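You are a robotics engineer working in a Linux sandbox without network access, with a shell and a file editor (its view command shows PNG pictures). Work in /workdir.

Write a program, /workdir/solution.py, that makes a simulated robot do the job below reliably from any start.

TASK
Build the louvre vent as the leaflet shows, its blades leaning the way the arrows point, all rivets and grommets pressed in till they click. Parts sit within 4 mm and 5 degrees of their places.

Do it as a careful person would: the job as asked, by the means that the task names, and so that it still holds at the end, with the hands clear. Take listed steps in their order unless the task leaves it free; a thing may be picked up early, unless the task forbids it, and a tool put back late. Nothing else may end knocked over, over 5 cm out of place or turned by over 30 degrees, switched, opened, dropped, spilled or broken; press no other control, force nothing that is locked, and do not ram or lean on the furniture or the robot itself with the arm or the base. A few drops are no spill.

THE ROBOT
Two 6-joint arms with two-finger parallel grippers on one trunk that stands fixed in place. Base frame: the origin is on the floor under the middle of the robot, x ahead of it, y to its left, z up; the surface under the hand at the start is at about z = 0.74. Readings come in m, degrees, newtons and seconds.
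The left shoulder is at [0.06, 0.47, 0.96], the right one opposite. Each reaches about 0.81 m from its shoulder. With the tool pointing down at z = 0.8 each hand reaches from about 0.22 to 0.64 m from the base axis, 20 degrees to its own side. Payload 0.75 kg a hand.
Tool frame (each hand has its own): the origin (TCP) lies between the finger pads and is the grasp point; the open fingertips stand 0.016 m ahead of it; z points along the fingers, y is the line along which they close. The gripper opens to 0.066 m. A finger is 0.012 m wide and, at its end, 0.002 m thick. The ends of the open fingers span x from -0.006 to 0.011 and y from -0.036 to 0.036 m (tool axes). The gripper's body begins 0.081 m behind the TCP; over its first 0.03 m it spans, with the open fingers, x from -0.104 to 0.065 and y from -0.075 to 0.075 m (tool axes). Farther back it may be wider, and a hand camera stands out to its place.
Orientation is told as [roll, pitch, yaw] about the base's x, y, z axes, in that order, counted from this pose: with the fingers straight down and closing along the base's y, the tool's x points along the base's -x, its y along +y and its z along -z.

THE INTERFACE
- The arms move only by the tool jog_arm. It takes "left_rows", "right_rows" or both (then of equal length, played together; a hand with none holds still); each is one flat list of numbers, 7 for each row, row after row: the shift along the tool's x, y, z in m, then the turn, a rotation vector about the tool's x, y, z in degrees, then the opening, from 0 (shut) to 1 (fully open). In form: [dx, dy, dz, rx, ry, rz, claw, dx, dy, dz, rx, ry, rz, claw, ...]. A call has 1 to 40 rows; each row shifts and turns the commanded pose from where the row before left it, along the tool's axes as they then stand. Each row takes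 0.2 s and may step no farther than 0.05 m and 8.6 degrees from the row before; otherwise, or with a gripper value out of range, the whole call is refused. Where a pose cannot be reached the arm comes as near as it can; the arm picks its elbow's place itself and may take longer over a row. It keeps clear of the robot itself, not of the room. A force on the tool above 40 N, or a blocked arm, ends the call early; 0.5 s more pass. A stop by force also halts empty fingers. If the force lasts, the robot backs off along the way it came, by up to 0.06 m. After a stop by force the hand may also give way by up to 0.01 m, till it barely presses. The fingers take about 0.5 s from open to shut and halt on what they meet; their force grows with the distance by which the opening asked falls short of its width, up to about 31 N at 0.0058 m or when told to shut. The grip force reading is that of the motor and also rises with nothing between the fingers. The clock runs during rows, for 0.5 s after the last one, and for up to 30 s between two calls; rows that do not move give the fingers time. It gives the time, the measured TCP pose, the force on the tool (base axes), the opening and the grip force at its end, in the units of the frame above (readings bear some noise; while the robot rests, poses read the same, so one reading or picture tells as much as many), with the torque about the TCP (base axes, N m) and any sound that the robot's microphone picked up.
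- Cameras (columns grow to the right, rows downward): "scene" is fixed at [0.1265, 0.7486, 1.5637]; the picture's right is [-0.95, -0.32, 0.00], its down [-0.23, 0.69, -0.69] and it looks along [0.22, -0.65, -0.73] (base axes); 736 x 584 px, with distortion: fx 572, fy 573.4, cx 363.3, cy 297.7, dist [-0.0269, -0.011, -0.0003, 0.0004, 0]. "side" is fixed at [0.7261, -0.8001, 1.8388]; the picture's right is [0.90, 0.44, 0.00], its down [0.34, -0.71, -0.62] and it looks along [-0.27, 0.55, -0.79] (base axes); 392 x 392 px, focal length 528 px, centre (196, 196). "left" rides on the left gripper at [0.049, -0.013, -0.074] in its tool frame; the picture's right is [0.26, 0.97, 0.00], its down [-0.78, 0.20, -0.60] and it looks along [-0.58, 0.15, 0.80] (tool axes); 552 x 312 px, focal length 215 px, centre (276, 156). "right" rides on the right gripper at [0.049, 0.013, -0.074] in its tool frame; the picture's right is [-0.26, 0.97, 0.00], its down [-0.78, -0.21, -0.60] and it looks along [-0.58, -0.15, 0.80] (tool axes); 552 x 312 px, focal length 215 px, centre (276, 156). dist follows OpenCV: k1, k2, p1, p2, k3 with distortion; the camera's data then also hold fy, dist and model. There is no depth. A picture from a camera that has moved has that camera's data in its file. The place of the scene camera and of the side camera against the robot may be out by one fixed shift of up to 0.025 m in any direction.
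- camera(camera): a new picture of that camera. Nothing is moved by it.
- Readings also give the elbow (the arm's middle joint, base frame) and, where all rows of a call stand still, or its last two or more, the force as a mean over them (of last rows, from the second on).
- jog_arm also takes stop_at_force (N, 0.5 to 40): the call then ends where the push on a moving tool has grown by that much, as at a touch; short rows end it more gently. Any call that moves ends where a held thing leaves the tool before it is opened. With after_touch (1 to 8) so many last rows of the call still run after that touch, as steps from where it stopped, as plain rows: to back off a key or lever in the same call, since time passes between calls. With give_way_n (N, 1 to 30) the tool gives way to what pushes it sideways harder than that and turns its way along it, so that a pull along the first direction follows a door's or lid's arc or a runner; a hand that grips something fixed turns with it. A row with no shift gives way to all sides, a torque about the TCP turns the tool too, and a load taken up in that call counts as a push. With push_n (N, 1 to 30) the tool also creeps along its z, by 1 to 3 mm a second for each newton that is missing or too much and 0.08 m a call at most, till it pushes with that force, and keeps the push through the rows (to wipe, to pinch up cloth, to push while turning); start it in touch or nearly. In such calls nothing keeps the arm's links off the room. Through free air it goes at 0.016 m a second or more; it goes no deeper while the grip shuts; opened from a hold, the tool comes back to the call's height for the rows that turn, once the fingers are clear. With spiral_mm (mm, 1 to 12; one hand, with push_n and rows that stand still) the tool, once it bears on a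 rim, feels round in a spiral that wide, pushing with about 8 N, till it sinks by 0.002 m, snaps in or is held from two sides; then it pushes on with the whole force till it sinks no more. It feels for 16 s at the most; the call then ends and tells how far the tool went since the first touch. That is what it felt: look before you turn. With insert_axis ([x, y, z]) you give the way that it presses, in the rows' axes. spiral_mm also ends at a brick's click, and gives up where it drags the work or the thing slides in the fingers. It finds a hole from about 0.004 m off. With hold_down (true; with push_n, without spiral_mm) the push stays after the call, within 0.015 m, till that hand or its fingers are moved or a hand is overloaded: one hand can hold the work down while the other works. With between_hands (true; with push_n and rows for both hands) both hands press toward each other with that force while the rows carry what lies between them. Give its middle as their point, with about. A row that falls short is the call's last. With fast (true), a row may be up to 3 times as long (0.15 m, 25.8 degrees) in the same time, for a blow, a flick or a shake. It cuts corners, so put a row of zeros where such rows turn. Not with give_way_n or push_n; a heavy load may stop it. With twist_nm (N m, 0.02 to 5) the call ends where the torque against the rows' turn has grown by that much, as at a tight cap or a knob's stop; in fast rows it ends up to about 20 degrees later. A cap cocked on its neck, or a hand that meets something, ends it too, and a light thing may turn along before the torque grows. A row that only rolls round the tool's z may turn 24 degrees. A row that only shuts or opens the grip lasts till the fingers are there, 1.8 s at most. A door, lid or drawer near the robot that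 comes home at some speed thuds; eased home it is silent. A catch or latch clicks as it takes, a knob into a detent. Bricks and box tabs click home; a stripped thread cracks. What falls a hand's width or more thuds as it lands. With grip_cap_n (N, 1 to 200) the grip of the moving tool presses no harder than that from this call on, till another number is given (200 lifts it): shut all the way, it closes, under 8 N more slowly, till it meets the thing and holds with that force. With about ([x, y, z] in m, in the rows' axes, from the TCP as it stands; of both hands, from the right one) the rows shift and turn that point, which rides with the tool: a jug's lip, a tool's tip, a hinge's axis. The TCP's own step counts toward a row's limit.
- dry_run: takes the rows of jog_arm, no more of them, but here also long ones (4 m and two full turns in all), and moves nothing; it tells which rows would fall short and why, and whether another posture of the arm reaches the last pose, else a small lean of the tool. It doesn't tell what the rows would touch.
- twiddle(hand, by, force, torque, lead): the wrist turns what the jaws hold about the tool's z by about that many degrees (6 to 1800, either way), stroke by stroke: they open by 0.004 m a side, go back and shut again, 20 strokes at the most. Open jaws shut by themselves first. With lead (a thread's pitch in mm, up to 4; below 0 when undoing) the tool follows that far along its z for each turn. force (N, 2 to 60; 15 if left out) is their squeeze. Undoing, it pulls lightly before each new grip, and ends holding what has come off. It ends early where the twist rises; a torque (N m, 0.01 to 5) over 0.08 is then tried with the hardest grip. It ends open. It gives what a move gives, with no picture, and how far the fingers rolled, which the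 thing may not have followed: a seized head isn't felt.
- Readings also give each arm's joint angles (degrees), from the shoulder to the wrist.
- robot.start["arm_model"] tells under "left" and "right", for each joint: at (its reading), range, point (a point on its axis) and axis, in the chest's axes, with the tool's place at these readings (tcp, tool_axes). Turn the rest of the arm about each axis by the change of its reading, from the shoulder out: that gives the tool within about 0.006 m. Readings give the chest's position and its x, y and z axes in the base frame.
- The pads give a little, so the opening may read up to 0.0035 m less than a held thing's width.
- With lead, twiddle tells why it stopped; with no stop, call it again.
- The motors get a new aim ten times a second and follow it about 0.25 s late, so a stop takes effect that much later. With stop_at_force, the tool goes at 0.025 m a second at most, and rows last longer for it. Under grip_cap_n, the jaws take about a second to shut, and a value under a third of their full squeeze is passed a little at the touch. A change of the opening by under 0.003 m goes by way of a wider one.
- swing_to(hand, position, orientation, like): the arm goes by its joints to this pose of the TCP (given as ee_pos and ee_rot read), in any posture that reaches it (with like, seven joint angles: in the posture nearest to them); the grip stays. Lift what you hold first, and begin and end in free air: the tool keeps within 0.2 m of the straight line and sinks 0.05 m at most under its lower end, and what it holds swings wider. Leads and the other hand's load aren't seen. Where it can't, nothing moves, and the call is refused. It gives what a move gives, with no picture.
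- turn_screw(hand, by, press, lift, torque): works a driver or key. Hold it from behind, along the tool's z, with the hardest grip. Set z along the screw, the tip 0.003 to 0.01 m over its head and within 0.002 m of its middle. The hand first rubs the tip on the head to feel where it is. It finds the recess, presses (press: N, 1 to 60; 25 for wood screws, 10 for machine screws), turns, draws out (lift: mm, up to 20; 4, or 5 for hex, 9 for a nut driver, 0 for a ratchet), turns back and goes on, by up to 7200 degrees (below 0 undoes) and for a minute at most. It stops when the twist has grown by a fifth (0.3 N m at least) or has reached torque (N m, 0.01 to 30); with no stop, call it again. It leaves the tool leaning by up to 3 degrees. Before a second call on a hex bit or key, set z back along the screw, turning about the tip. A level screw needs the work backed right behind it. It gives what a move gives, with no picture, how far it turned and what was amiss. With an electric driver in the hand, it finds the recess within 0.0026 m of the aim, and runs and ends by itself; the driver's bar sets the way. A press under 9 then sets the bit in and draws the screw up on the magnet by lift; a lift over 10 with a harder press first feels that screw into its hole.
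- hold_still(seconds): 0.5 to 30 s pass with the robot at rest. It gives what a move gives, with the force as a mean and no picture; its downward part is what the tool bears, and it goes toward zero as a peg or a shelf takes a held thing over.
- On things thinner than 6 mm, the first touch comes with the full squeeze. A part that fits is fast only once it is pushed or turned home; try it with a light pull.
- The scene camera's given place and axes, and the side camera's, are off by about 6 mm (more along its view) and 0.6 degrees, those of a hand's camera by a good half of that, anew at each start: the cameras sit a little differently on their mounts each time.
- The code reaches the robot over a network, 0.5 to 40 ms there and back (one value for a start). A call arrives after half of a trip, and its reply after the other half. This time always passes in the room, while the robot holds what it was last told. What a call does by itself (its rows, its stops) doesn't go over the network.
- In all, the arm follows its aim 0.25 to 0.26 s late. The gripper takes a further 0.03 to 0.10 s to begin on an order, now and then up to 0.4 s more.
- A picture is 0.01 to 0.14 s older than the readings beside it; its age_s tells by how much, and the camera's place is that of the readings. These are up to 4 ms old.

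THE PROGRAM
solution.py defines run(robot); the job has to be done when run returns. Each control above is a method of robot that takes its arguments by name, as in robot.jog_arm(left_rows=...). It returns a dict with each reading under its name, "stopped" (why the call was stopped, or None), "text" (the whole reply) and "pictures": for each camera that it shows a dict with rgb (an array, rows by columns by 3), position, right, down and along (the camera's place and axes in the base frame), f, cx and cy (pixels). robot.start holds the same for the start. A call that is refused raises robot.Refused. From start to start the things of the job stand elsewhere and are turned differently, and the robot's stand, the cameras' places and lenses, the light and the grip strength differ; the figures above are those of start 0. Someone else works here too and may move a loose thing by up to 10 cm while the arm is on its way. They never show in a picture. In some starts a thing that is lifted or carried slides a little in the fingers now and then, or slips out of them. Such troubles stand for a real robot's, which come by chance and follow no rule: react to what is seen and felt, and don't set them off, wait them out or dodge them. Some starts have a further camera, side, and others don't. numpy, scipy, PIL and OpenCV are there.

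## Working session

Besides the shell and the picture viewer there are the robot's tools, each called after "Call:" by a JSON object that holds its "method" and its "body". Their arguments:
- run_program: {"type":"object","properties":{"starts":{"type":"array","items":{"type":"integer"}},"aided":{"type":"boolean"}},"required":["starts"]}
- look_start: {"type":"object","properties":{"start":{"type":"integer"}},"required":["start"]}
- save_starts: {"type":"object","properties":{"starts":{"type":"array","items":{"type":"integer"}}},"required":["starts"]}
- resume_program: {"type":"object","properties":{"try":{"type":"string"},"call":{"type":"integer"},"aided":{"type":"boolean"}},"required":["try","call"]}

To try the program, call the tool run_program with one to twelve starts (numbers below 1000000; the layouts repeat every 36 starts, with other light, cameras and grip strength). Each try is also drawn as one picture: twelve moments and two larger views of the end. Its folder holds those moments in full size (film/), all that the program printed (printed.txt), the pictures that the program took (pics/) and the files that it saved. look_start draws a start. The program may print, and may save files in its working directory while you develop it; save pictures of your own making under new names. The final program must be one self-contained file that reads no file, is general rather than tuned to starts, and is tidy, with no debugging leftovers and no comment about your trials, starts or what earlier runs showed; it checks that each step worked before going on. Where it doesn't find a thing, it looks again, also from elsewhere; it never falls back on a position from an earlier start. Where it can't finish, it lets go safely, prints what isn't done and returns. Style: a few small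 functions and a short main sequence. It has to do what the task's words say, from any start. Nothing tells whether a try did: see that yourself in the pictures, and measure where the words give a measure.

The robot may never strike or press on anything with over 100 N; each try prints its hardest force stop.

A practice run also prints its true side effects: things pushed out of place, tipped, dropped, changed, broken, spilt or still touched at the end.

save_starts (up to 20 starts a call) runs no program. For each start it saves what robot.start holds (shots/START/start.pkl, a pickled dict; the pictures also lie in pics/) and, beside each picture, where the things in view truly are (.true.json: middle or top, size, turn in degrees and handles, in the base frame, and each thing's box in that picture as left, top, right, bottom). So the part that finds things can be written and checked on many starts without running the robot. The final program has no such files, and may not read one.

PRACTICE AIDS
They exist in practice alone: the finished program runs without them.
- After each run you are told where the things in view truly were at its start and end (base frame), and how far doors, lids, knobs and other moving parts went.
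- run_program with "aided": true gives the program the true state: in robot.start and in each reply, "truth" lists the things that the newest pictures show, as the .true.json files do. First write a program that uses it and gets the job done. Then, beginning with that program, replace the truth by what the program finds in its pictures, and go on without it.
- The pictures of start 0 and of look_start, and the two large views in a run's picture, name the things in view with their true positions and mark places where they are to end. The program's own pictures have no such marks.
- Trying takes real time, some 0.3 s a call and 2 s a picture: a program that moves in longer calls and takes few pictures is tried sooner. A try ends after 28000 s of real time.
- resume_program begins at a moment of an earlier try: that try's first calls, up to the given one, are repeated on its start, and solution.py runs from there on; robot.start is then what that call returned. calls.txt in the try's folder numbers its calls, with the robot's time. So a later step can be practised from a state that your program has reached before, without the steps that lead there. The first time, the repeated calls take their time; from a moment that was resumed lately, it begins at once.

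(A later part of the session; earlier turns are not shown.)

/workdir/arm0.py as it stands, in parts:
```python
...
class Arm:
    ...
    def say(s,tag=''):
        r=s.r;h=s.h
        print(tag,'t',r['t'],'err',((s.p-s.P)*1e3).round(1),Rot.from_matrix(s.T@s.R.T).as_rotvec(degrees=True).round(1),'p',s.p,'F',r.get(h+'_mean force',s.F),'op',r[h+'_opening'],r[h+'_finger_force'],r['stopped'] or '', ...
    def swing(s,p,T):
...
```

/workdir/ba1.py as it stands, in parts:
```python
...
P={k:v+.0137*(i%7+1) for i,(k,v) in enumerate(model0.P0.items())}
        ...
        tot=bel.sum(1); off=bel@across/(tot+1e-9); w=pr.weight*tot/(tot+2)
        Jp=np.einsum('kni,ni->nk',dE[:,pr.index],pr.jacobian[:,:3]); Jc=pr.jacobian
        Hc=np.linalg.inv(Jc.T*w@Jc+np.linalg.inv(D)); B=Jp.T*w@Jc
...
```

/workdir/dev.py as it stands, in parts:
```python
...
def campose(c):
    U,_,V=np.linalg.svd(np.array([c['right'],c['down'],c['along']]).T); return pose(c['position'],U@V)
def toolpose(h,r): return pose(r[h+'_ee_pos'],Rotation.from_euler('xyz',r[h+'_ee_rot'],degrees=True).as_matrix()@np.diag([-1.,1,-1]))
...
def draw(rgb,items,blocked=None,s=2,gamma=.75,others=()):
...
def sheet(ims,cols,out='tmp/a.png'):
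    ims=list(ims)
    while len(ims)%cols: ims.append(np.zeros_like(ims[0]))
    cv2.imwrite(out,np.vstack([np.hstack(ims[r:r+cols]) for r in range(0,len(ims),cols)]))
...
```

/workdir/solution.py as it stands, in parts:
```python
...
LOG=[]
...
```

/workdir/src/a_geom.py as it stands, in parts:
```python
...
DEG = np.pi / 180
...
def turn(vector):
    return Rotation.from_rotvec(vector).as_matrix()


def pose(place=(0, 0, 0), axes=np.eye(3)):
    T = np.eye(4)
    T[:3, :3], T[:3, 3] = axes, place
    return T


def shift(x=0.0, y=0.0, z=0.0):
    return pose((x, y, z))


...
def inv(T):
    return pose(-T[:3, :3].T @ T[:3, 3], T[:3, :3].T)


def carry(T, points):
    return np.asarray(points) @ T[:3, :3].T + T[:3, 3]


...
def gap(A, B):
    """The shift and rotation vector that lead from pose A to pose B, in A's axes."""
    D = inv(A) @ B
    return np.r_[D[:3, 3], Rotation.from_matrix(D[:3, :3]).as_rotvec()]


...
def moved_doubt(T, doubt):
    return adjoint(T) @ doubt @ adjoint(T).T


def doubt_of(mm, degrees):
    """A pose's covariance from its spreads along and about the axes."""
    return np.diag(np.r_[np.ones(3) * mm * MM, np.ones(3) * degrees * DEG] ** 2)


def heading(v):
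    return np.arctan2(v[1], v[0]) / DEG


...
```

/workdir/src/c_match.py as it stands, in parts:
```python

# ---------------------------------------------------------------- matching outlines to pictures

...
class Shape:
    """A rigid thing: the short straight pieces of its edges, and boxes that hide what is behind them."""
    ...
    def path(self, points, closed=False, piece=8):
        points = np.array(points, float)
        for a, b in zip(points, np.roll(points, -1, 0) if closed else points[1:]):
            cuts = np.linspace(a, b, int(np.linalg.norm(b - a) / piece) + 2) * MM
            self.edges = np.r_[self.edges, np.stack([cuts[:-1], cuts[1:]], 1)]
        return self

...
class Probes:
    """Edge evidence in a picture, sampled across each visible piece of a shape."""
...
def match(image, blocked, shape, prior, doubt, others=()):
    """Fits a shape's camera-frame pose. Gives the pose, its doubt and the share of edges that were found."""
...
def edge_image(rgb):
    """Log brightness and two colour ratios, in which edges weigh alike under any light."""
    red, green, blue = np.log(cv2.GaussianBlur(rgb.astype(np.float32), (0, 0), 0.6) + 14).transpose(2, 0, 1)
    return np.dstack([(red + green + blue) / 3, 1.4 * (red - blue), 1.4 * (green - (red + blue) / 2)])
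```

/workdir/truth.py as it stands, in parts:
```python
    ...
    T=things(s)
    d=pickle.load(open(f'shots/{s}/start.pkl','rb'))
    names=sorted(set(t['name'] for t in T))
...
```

View /workdir/tmp/a.png

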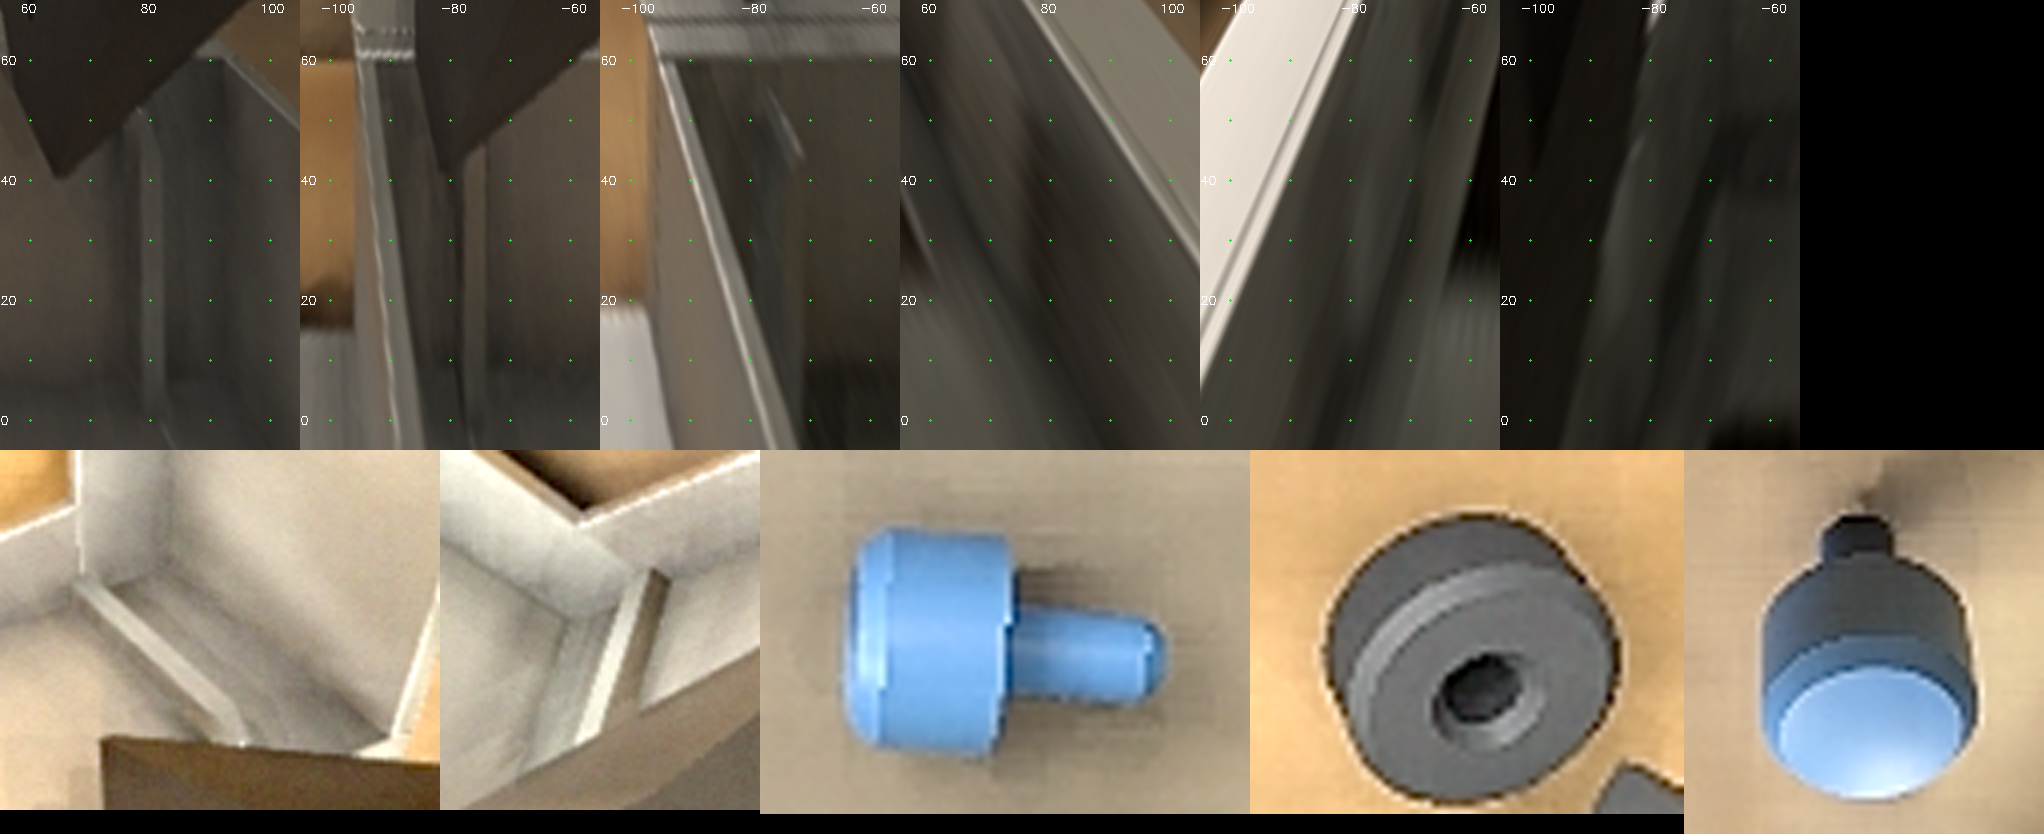

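```bash
cd /workdir; export OMP_NUM_THREADS=1 OPENBLAS_NUM_THREADS=1
cat > fing.py <<'E'
from dev import *
F=dict(a0=-3.1,a1=6.1,zt=16.1,b0=-17.1,b1=19.1,yb=1.1,t0=2.1,tb=15.1,yt=0.05,c1=19.1)
def fingers(p,op):
    S=Shape()
    for s in(-1,1):
        y=lambda d:s*(op*500+d)
        A0,A1,A2=(p['a0'],y(p['yt']),p['zt']),(p['a1'],y(p['yt']),p['zt']),(p['a1'],y(p['t0']),p['zt'])
        S.path([(p['b0'],y(p['yb']),-20),A0,A1,A2,(p['c1'],y(p['tb']),-20)],piece=4).path([A1,(p['b1'],y(p['yb']),-20)],piece=4)
    return S
D=[]
for s in range(0,36,2):
    d=pickle.load(open(f'shots/{s}/start.pkl','rb'))
    for h in('left','right'): D.append((h,[(d,d['pictures'][h])]))
L=pickle.load(open('runs/005_start4/log.pkl','rb'))
D+=[('left',[(r,c) for h,r,c in L[4:8]]),('right',[(r,c) for h,r,c in L[9:13]])]
none=np.zeros((312,552),bool);keys=list(F);across=np.arange(-12,13)/2
for it in range(8):
    A=np.eye(len(keys))/2**2;b=np.zeros(len(keys));ims=[];E=[]
    A[2,2]+=1e4
    for h,G in D:
        r,c=G[0];T0=inv(campose(c))@toolpose(h,r);P=moved_doubt(inv(T0),doubt_of([2.5,2.5,4],.4))
        T,cov,q=match(edge_image(c['rgb']),none,fingers(F,r[h+'_opening']),T0,P)
        JP=[];JC=[];W=[];O=[]
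        for r,c in G:
            S=fingers(F,r[h+'_opening']);dE=np.array([(fingers({**F,k:F[k]+1e-6},r[h+'_opening']).edges-S.edges).mean(1)/1e-6 for k in keys])
            pr=Probes(edge_image(c['rgb']),none,S,T,[],6);bel=np.exp(pr.evidence-.5*(across/(3 if it<4 else 1.2))**2)*(pr.evidence>0);pk=across[bel.argmax(1)];bel*=abs(across-pk[:,None])<1.1
            tot=bel.sum(1);O.append(bel@across/(tot+1e-9));W.append(pr.weight*tot/(tot+2)*(3 if len(G)>1 else 1));JP.append(np.einsum('kni,ni->nk',dE[:,pr.index],pr.jacobian[:,:3]));JC.append(pr.jacobian)
            if len(G)>1 and it==7: ims.append(draw(c['rgb'],[(S,T)],s=2)[130:430,330:780])
        Jp,Jc,w,off=map(np.concatenate,(JP,JC,W,O))
        Hc=np.linalg.inv(Jc.T*w@Jc+np.linalg.inv(P));B=Jp.T*w@Jc
        A+=Jp.T*w@Jp-B@Hc@B.T;b+=Jp.T*w@off-B@Hc@(Jc.T*w@off+np.linalg.inv(P)@gap(T,T0))
        e=gap(inv(T0),inv(T));E.append(np.r_[e[:3]*1e3,e[3:]/DEG,q])
    for k,x in zip(keys,np.linalg.solve(A,b)):F[k]+=x
print({k:round(float(v),2) for k,v in F.items()});E=np.array(E);print(E.mean(0),E.std(0),E[:,6].min());sheet(ims,4)
E
python3 fing.py
```

```text
{'a0': -1.21, 'a1': 8.89, 'zt': 16.1, 'b0': -14.17, 'b1': 19.69, 'yb': 3.59, 't0': -1.83, 'tb': 27.21, 'yt': 0.04, 'c1': 14.1}
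[ 0.16 -0.89 -0.23 -0.23 -0.03  0.05  0.63] [2.02 2.02 3.46 0.23 0.16 0.42 0.05] 0.464226142054954
```

View /workdir/tmp/a.png

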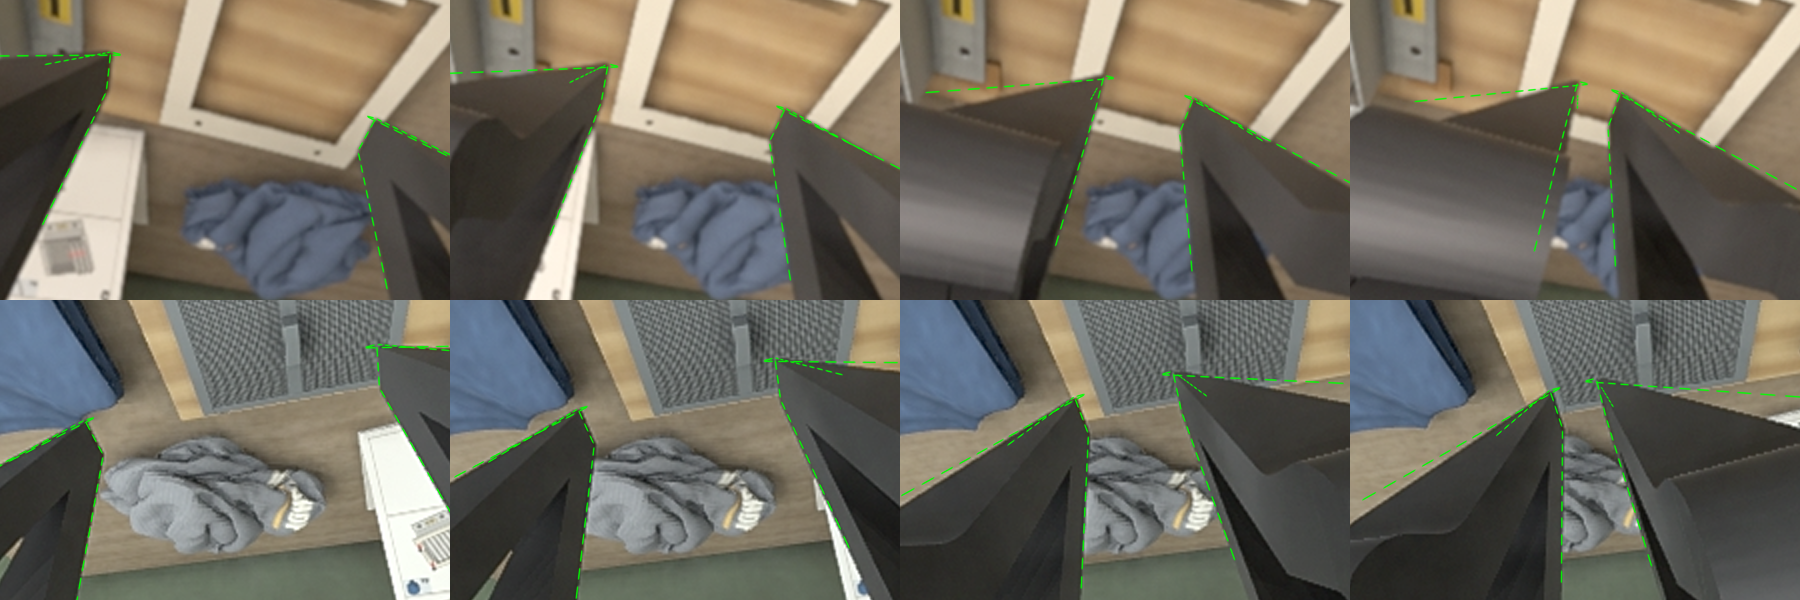

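```bash
cd /workdir; export OMP_NUM_THREADS=1; cat > src/d_kin.py <<'E'


# ---------------------------------------------------------------- the arm's geometry

SHOULDERS = {"left": np.array([0.06, 0.47, 0.96]), "right": np.array([0.06, -0.47, 0.96])}
UPPER, FORE, HAND, BEND = 0.30585, 0.3, 0.2, 11.227 * DEG
DOWN = np.diag([-1.0, 1.0, -1.0])
LOWEST, HIGHEST = np.array([[-170, -100, 20, -170, -100, -171], [170, 67, 165, 170, 120, 171]]) * DEG


def chain(hand, q):
    """The tool's pose at the joint angles q, and how it moves (in its own axes) with each joint."""
    side = 1 if hand == "right" else -1
    T, joints = pose(SHOULDERS[hand]), []
    for axis, angle, length in zip((side * Z, Y, Y, side * Z, Y, side * Z), q + [0, BEND, -BEND, 0, 0, 0], (0, UPPER, FORE, 0, HAND, 0)):
        joints.append((T[:3, 3], T[:3, :3] @ axis))
        T = T @ pose(axes=turn(axis * angle)) @ shift(z=length)
    places, axes = np.array(joints).transpose(1, 0, 2)
    return T, np.c_[np.cross(axes, T[:3, 3] - places) @ T[:3, :3], axes @ T[:3, :3]].T


def joints_for(hand, T):
    """The elbow-up joint angles for a tool pose; the arm is straight if the pose is too far."""
    side = 1 if hand == "right" else -1
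    wrist = carry(T, -HAND * Z) - SHOULDERS[hand]
    elbow = np.arccos(np.clip((wrist @ wrist - UPPER ** 2 - FORE ** 2) / (2 * UPPER * FORE), -1, 1))
    waist = np.arctan2(wrist[1], wrist[0])
    shoulder = np.arctan2(np.hypot(*wrist[:2]), wrist[2]) - np.arctan2(FORE * np.sin(elbow), UPPER + FORE * np.cos(elbow))
    W = (turn(waist * Z) @ turn((shoulder + elbow) * Y)).T @ T[:3, :3]
    roll, pitch, twist = np.arctan2(W[1, 2], W[0, 2]), np.arccos(np.clip(W[2, 2], -1, 1)), np.arctan2(W[2, 1], -W[2, 0])
    return np.array([side * waist, shoulder - BEND, elbow + BEND, side * roll, pitch, side * twist])


def hand_pose(place, yaw=0, lean=0, toward=0):
    """Fingers down and turned by yaw, then leaning by so many degrees so that they point to the heading toward."""
    across = np.array([np.sin(toward * DEG), -np.cos(toward * DEG), 0])
    return pose(place, turn(across * lean * DEG) @ turn(Z * yaw * DEG) @ DOWN)
E
cat > body.py <<'E'
import pickle
class Raw:
    def __init__(s,robot,h): s.robot=robot;s.h=h;s.claw=1.
    def swing(s,T):
        q=joints_for(s.h,T)/DEG
        s.r=s.robot.swing_to(hand=s.h,position=T[:3,3].tolist(),orientation=Rotation.from_matrix(T[:3,:3]@DOWN).as_euler('xyz',degrees=True).tolist(),like=np.insert(q,2,0).tolist());s.T=T;s.q=q*DEG
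    def rows(s,q,n):
        out=[]
        for k in range(1,n+1):
            T=chain(s.h,s.q+(q-s.q)*k/n)[0];d=gap(s.T,T);out+=list(d[:3])+list(d[3:]/DEG)+[s.claw];s.T=T
        s.q=q;return [float(x) for x in out]
    def need(s,q):
        Ts=[chain(s.h,s.q+(q-s.q)*k/10)[0] for k in range(11)]
        d=np.array([gap(a,b) for a,b in zip(Ts,Ts[1:])])
        return int(max(1,np.ceil(10*max(np.linalg.norm(d[:,:3],axis=1).max()/.04,np.linalg.norm(d[:,3:],axis=1).max()/DEG/8))))
def run(robot):
    t=[t for t in robot.start['truth'] if t['name']=='insect screen'][0];Hc=np.array(t['centre'])-[.042,-.285,.009]
    A=[Raw(robot,'left'),Raw(robot,'right')];LOG=[];PIC=[];rng=np.random.default_rng(int(1e4*robot.start['left_ee_pos'][0]))
    def both(qs,rest=0,tag=''):
        n=max(a.need(q) for a,q in zip(A,qs));q0=[a.q for a in A]
        for part in range(1,n//35+2):
            m=n//35+1
            r=robot.jog_arm(**{a.h+'_rows':a.rows(p+(q-p)*part/m,-(-n//m))+[0,0,0,0,0,0,a.claw]*rest for a,q,p in zip(A,qs,q0)})
            if r['stopped'] or 'short' in r['text']: print(r['text'][-400:],r['stopped'])
        LOG.append((tag,[a.q for a in A],r));return r
    def pics(r,tag):
        for a in A: PIC.append((tag,a.h,r,robot.camera(camera=a.h)['pictures'][a.h],a.q))
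    A[0].swing(hand_pose([.42,.25,1.],0,-15));A[1].swing(hand_pose([.42,-.25,1.],0,-15))
    for c in(1,.6,.3,.12):
        for a in A:a.claw=c
        pics(both([a.q for a in A],2),'finger')
    for a in A:a.claw=1
    for k in range(12):
        qs=[]
        for a,s in zip(A,(1,-1)):
            while 1:
                p=np.r_[rng.uniform(-.2,.08),s*rng.uniform(.1,.2),rng.uniform(.13,.2)]+Hc; p[1]=s*max(s*p[1],.17)
                T=hand_pose(p,rng.uniform(-180,180),rng.uniform(0,35),heading(p-SHOULDERS[a.h])+rng.uniform(-50,50));q=joints_for(a.h,T)
                look=T[:3,:3]@[-.35,0,.93];hit=p+look*(.78-p[2])/look[2]-Hc
                if (q>LOWEST+.1).all() and (q<HIGHEST-.1).all() and abs(q[3])<1.2 and abs(q[5]-a.q[5])<2.2 and -.22<hit[0]<.08 and abs(hit[1])<.2 and carry(T,[[-.11,0,-.09]])[0,2]>.89:break
            qs.append(q)
        r=both(qs,1,'view');pics(r,'view')
        if k%3==0:
            d=rng.choice([-1,1],(2,6))*DEG*np.array([1,1,1,1,1,1.]);d[:,1]=-DEG
            for m in(3,3.3,3.6,3.9,3.3,2.7,2.1,1.5,.9,.3,0): r=both([q+m*x for q,x in zip(qs,d)],0,'step')
            pics(r,'back')
    pickle.dump((Hc,LOG,PIC),open('log.pkl','wb'))
E
cat src/a_geom.py src/d_kin.py body.py > solution.py; python3 - <<'E'
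from solution import *
np.set_printoptions(precision=2,suppress=True,linewidth=200)
L=pickle.load(open('runs/004_start34/log.pkl','rb'));E=[]
for h,r,c in L:
    q=np.delete(r[h+'_joint angles'],2)*DEG;T=pose(r[h+'_ee_pos'],Rotation.from_euler('xyz',r[h+'_ee_rot'],degrees=True).as_matrix()@DOWN)
    g=gap(chain(h,q)[0],T);E.append(np.r_[g[:3]*1e3,g[3:]/DEG,(joints_for(h,T)-q)/DEG])
print(np.mean(E,0),np.std(E,0))
J=chain(h,q)[1];print(abs(J[:,3]-gap(chain(h,q)[0],chain(h,q+1e-6*np.eye(6)[3])[0])*1e6).max())
E
```

```text
[-0.06  0.07 -0.29 -0.01 -0.05  0.01  0.01 -0.04  0.02  0.01  0.02  0.04] [0.31 0.24 0.3  0.04 0.05 0.06 0.04 0.06 0.09 0.1  0.09 0.1 ]
8.160139231271118e-08
```

Call:
{"method": "run_program", "body": {"starts": [7,15,18,21], "aided": true}}

```text
start 7: the program ran to its end; ended at 78 s after 102 calls; force stops 0; side effects: none; picture: runs/006_start7/film.png
truly, at the start (base frame, m): insect screen middle [0.567, -0.315, 0.761], turned -90.0 degrees; slotted blade comb middle [0.37, -0.03, 0.775], turned 0.0 degrees; slotted blade comb middle [0.315, -0.03, 0.775], turned 0.0 degrees; louvre blade middle [0.305, -0.315, 0.775], turned -90.0 degrees; louvre blade middle [0.336, -0.315, 0.775], turned -90.0 degrees; louvre blade middle [0.367, -0.315, 0.775], turned -90.0 degrees; louvre blade middle [0.398, -0.315, 0.775], turned -90.0 degrees; louvre blade middle [0.429, -0.315, 0.775], turned -90.0 degrees; louvre blade middle [0.46, -0.315, 0.775], turned -90.0 degrees; face frame middle [0.55, 0.239, 0.77], turned 6.0 degrees; push rivet middle [0.412, 0.287, 0.763], turned 17.0 degrees; rubber grommet middle [0.32, 0.325, 0.768], turned -90.0 degrees; push rivet middle [0.289, 0.281, 0.763], turned 165.0 degrees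; rubber grommet middle [0.32, 0.27, 0.768], turned -90.0 degrees; push rivet middle [0.32, 0.383, 0.751], turned -113.0 degrees; rubber grommet middle [0.32, 0.215, 0.768], turned -90.0 degrees
truly, at the end (base frame, m): insect screen middle [0.567, -0.315, 0.761], turned -90.0 degrees; slotted blade comb middle [0.37, -0.03, 0.775], turned 0.0 degrees; slotted blade comb middle [0.315, -0.03, 0.775], turned 0.0 degrees; louvre blade middle [0.305, -0.315, 0.775], turned -90.0 degrees; louvre blade middle [0.336, -0.315, 0.775], turned -90.0 degrees; louvre blade middle [0.367, -0.315, 0.775], turned -90.0 degrees; louvre blade middle [0.398, -0.315, 0.775], turned -90.0 degrees; louvre blade middle [0.429, -0.315, 0.775], turned -90.0 degrees; louvre blade middle [0.46, -0.315, 0.775], turned -90.0 degrees; face frame middle [0.55, 0.239, 0.77], turned 6.0 degrees; push rivet middle [0.412, 0.287, 0.763], turned 17.0 degrees; rubber grommet middle [0.32, 0.325, 0.768], turned -90.0 degrees; push rivet middle [0.289, 0.281, 0.763], turned 165.0 degrees; rubber grommet middle [0.32, 0.27, 0.768], turned -90.0 degrees; push rivet middle [0.32, 0.383, 0.751], turned -113.0 degrees; rubber grommet middle [0.32, 0.215, 0.768], turned -90.0 degrees

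start 15: the program ran to its end; ended at 79 s after 102 calls; force stops 0; side effects: none; picture: runs/006_start15/film.png
truly, at the start (base frame, m): insect screen middle [0.567, -0.315, 0.761], turned -90.0 degrees; slotted blade comb middle [0.37, -0.03, 0.775], turned 0.0 degrees; slotted blade comb middle [0.315, -0.03, 0.775], turned 0.0 degrees; louvre blade middle [0.305, -0.315, 0.775], turned -90.0 degrees; louvre blade middle [0.336, -0.315, 0.775], turned -90.0 degrees; louvre blade middle [0.367, -0.315, 0.775], turned -90.0 degrees; louvre blade middle [0.398, -0.315, 0.775], turned -90.0 degrees; louvre blade middle [0.429, -0.315, 0.775], turned -90.0 degrees; louvre blade middle [0.46, -0.315, 0.775], turned -90.0 degrees; face frame middle [0.535, 0.255, 0.77], turned -90.0 degrees; push rivet middle [0.363, 0.115, 0.763], turned -44.0 degrees; rubber grommet middle [0.32, 0.325, 0.768], turned -90.0 degrees; push rivet middle [0.425, 0.398, 0.751], turned 91.0 degrees; rubber grommet middle [0.32, 0.27, 0.768], turned -90.0 degrees; push rivet middle [0.325, 0.117, 0.763], turned -30.0 degrees; rubber grommet middle [0.32, 0.215, 0.768], turned -90.0 degrees
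truly, at the end (base frame, m): insect screen middle [0.567, -0.315, 0.761], turned -90.0 degrees; slotted blade comb middle [0.37, -0.03, 0.775], turned 0.0 degrees; slotted blade comb middle [0.315, -0.03, 0.775], turned 0.0 degrees; louvre blade middle [0.305, -0.315, 0.775], turned -90.0 degrees; louvre blade middle [0.336, -0.315, 0.775], turned -90.0 degrees; louvre blade middle [0.367, -0.315, 0.775], turned -90.0 degrees; louvre blade middle [0.398, -0.315, 0.775], turned -90.0 degrees; louvre blade middle [0.429, -0.315, 0.775], turned -90.0 degrees; louvre blade middle [0.46, -0.315, 0.775], turned -90.0 degrees; face frame middle [0.535, 0.255, 0.77], turned -90.0 degrees; push rivet middle [0.363, 0.115, 0.763], turned -44.0 degrees; rubber grommet middle [0.32, 0.325, 0.768], turned -90.0 degrees; push rivet middle [0.425, 0.398, 0.751], turned 91.0 degrees; rubber grommet middle [0.32, 0.27, 0.768], turned -90.0 degrees; push rivet middle [0.325, 0.117, 0.763], turned -30.0 degrees; rubber grommet middle [0.32, 0.215, 0.768], turned -90.0 degrees

start 18: the program ran to its end; ended at 86 s after 102 calls; force stops 0; side effects: none; picture: runs/006_start18/film.png
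truly, at the start (base frame, m): insect screen middle [0.567, -0.315, 0.761], turned -90.0 degrees; slotted blade comb middle [0.37, -0.03, 0.775], turned 0.0 degrees; slotted blade comb middle [0.315, -0.03, 0.775], turned 0.0 degrees; louvre blade middle [0.305, -0.315, 0.775], turned -90.0 degrees; louvre blade middle [0.336, -0.315, 0.775], turned -90.0 degrees; louvre blade middle [0.367, -0.315, 0.775], turned -90.0 degrees; louvre blade middle [0.398, -0.315, 0.775], turned -90.0 degrees; louvre blade middle [0.429, -0.315, 0.775], turned -90.0 degrees; louvre blade middle [0.46, -0.315, 0.775], turned -90.0 degrees; face frame middle [0.535, 0.255, 0.77], turned -90.0 degrees; push rivet middle [0.403, 0.352, 0.763], turned 150.0 degrees; rubber grommet middle [0.32, 0.325, 0.768], turned -90.0 degrees; push rivet middle [0.282, 0.094, 0.763], turned 26.0 degrees; rubber grommet middle [0.32, 0.27, 0.768], turned -90.0 degrees; push rivet middle [0.353, 0.367, 0.763], turned -163.0 degrees; rubber grommet middle [0.32, 0.215, 0.768], turned -90.0 degrees
truly, at the end (base frame, m): insect screen middle [0.567, -0.315, 0.761], turned -90.0 degrees; slotted blade comb middle [0.37, -0.03, 0.775], turned 0.0 degrees; slotted blade comb middle [0.315, -0.03, 0.775], turned 0.0 degrees; louvre blade middle [0.305, -0.315, 0.775], turned -90.0 degrees; louvre blade middle [0.336, -0.315, 0.775], turned -90.0 degrees; louvre blade middle [0.367, -0.315, 0.775], turned -90.0 degrees; louvre blade middle [0.398, -0.315, 0.775], turned -90.0 degrees; louvre blade middle [0.429, -0.315, 0.775], turned -90.0 degrees; louvre blade middle [0.46, -0.315, 0.775], turned -90.0 degrees; face frame middle [0.535, 0.255, 0.77], turned -90.0 degrees; push rivet middle [0.403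, 0.352, 0.763], turned 150.0 degrees; rubber grommet middle [0.32, 0.325, 0.768], turned -90.0 degrees; push rivet middle [0.282, 0.094, 0.763], turned 26.0 degrees; rubber grommet middle [0.32, 0.27, 0.768], turned -90.0 degrees; push rivet middle [0.353, 0.367, 0.763], turned -163.0 degrees; rubber grommet middle [0.32, 0.215, 0.768], turned -90.0 degrees

start 21: the program ran to its end; ended at 79 s after 102 calls; force stops 0; side effects: none; picture: runs/006_start21/film.png
truly, at the start (base frame, m): insect screen middle [0.567, -0.315, 0.761], turned -90.0 degrees; slotted blade comb middle [0.37, -0.03, 0.775], turned 0.0 degrees; slotted blade comb middle [0.315, -0.03, 0.775], turned 0.0 degrees; louvre blade middle [0.305, -0.315, 0.775], turned -90.0 degrees; louvre blade middle [0.336, -0.315, 0.775], turned -90.0 degrees; louvre blade middle [0.367, -0.315, 0.775], turned -90.0 degrees; louvre blade middle [0.398, -0.315, 0.775], turned -90.0 degrees; louvre blade middle [0.429, -0.315, 0.775], turned -90.0 degrees; louvre blade middle [0.46, -0.315, 0.775], turned -90.0 degrees; face frame middle [0.535, 0.255, 0.77], turned -90.0 degrees; push rivet middle [0.269, 0.321, 0.751], turned 38.0 degrees; rubber grommet middle [0.32, 0.325, 0.768], turned -90.0 degrees; push rivet middle [0.404, 0.316, 0.763], turned -77.0 degrees; rubber grommet middle [0.32, 0.27, 0.768], turned -90.0 degrees; push rivet middle [0.449, 0.377, 0.751], turned 97.0 degrees; rubber grommet middle [0.32, 0.215, 0.768], turned -90.0 degrees
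truly, at the end (base frame, m): insect screen middle [0.567, -0.315, 0.761], turned -90.0 degrees; slotted blade comb middle [0.37, -0.03, 0.775], turned 0.0 degrees; slotted blade comb middle [0.315, -0.03, 0.775], turned 0.0 degrees; louvre blade middle [0.305, -0.315, 0.775], turned -90.0 degrees; louvre blade middle [0.336, -0.315, 0.775], turned -90.0 degrees; louvre blade middle [0.367, -0.315, 0.775], turned -90.0 degrees; louvre blade middle [0.398, -0.315, 0.775], turned -90.0 degrees; louvre blade middle [0.429, -0.315, 0.775], turned -90.0 degrees; louvre blade middle [0.46, -0.315, 0.775], turned -90.0 degrees; face frame middle [0.535, 0.255, 0.77], turned -90.0 degrees; push rivet middle [0.269, 0.321, 0.751], turned 38.0 degrees; rubber grommet middle [0.32, 0.325, 0.768], turned -90.0 degrees; push rivet middle [0.404, 0.316, 0.763], turned -77.0 degrees; rubber grommet middle [0.32, 0.27, 0.768], turned -90.0 degrees; push rivet middle [0.449, 0.377, 0.751], turned 97.0 degrees; rubber grommet middle [0.32, 0.215, 0.768], turned -90.0 degrees
```

```bash
ls /workdir/runs
```

```text
003_start0
004_start34
005_start4
006_start15
006_start18
006_start21
006_start7
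```

```bash
cd /workdir && ls && wc -l src/*.py *.py
```

```text
P.pkl
arm0.py
ba0.pkl
ba0.py
ba1.py
body.py
cams34.pkl
crop.py
dev.py
fing.py
geo.py
kin.py
model0.py
mont.py
pics
runs
shots
show.py
solution.py
src
start0
t1.py
t2.py
t3.py
tmp
truth.py
v34
   77 src/a_geom.py
  138 src/c_match.py
   37 src/d_kin.py
   27 arm0.py
   38 ba0.py
   28 ba1.py
   47 body.py
    5 crop.py
   43 dev.py
   34 fing.py
    8 geo.py
   32 kin.py
   71 model0.py
   11 mont.py
    5 show.py
  161 solution.py
   13 t1.py
   21 t2.py
    8 t3.py
   17 truth.py
  821 total
```

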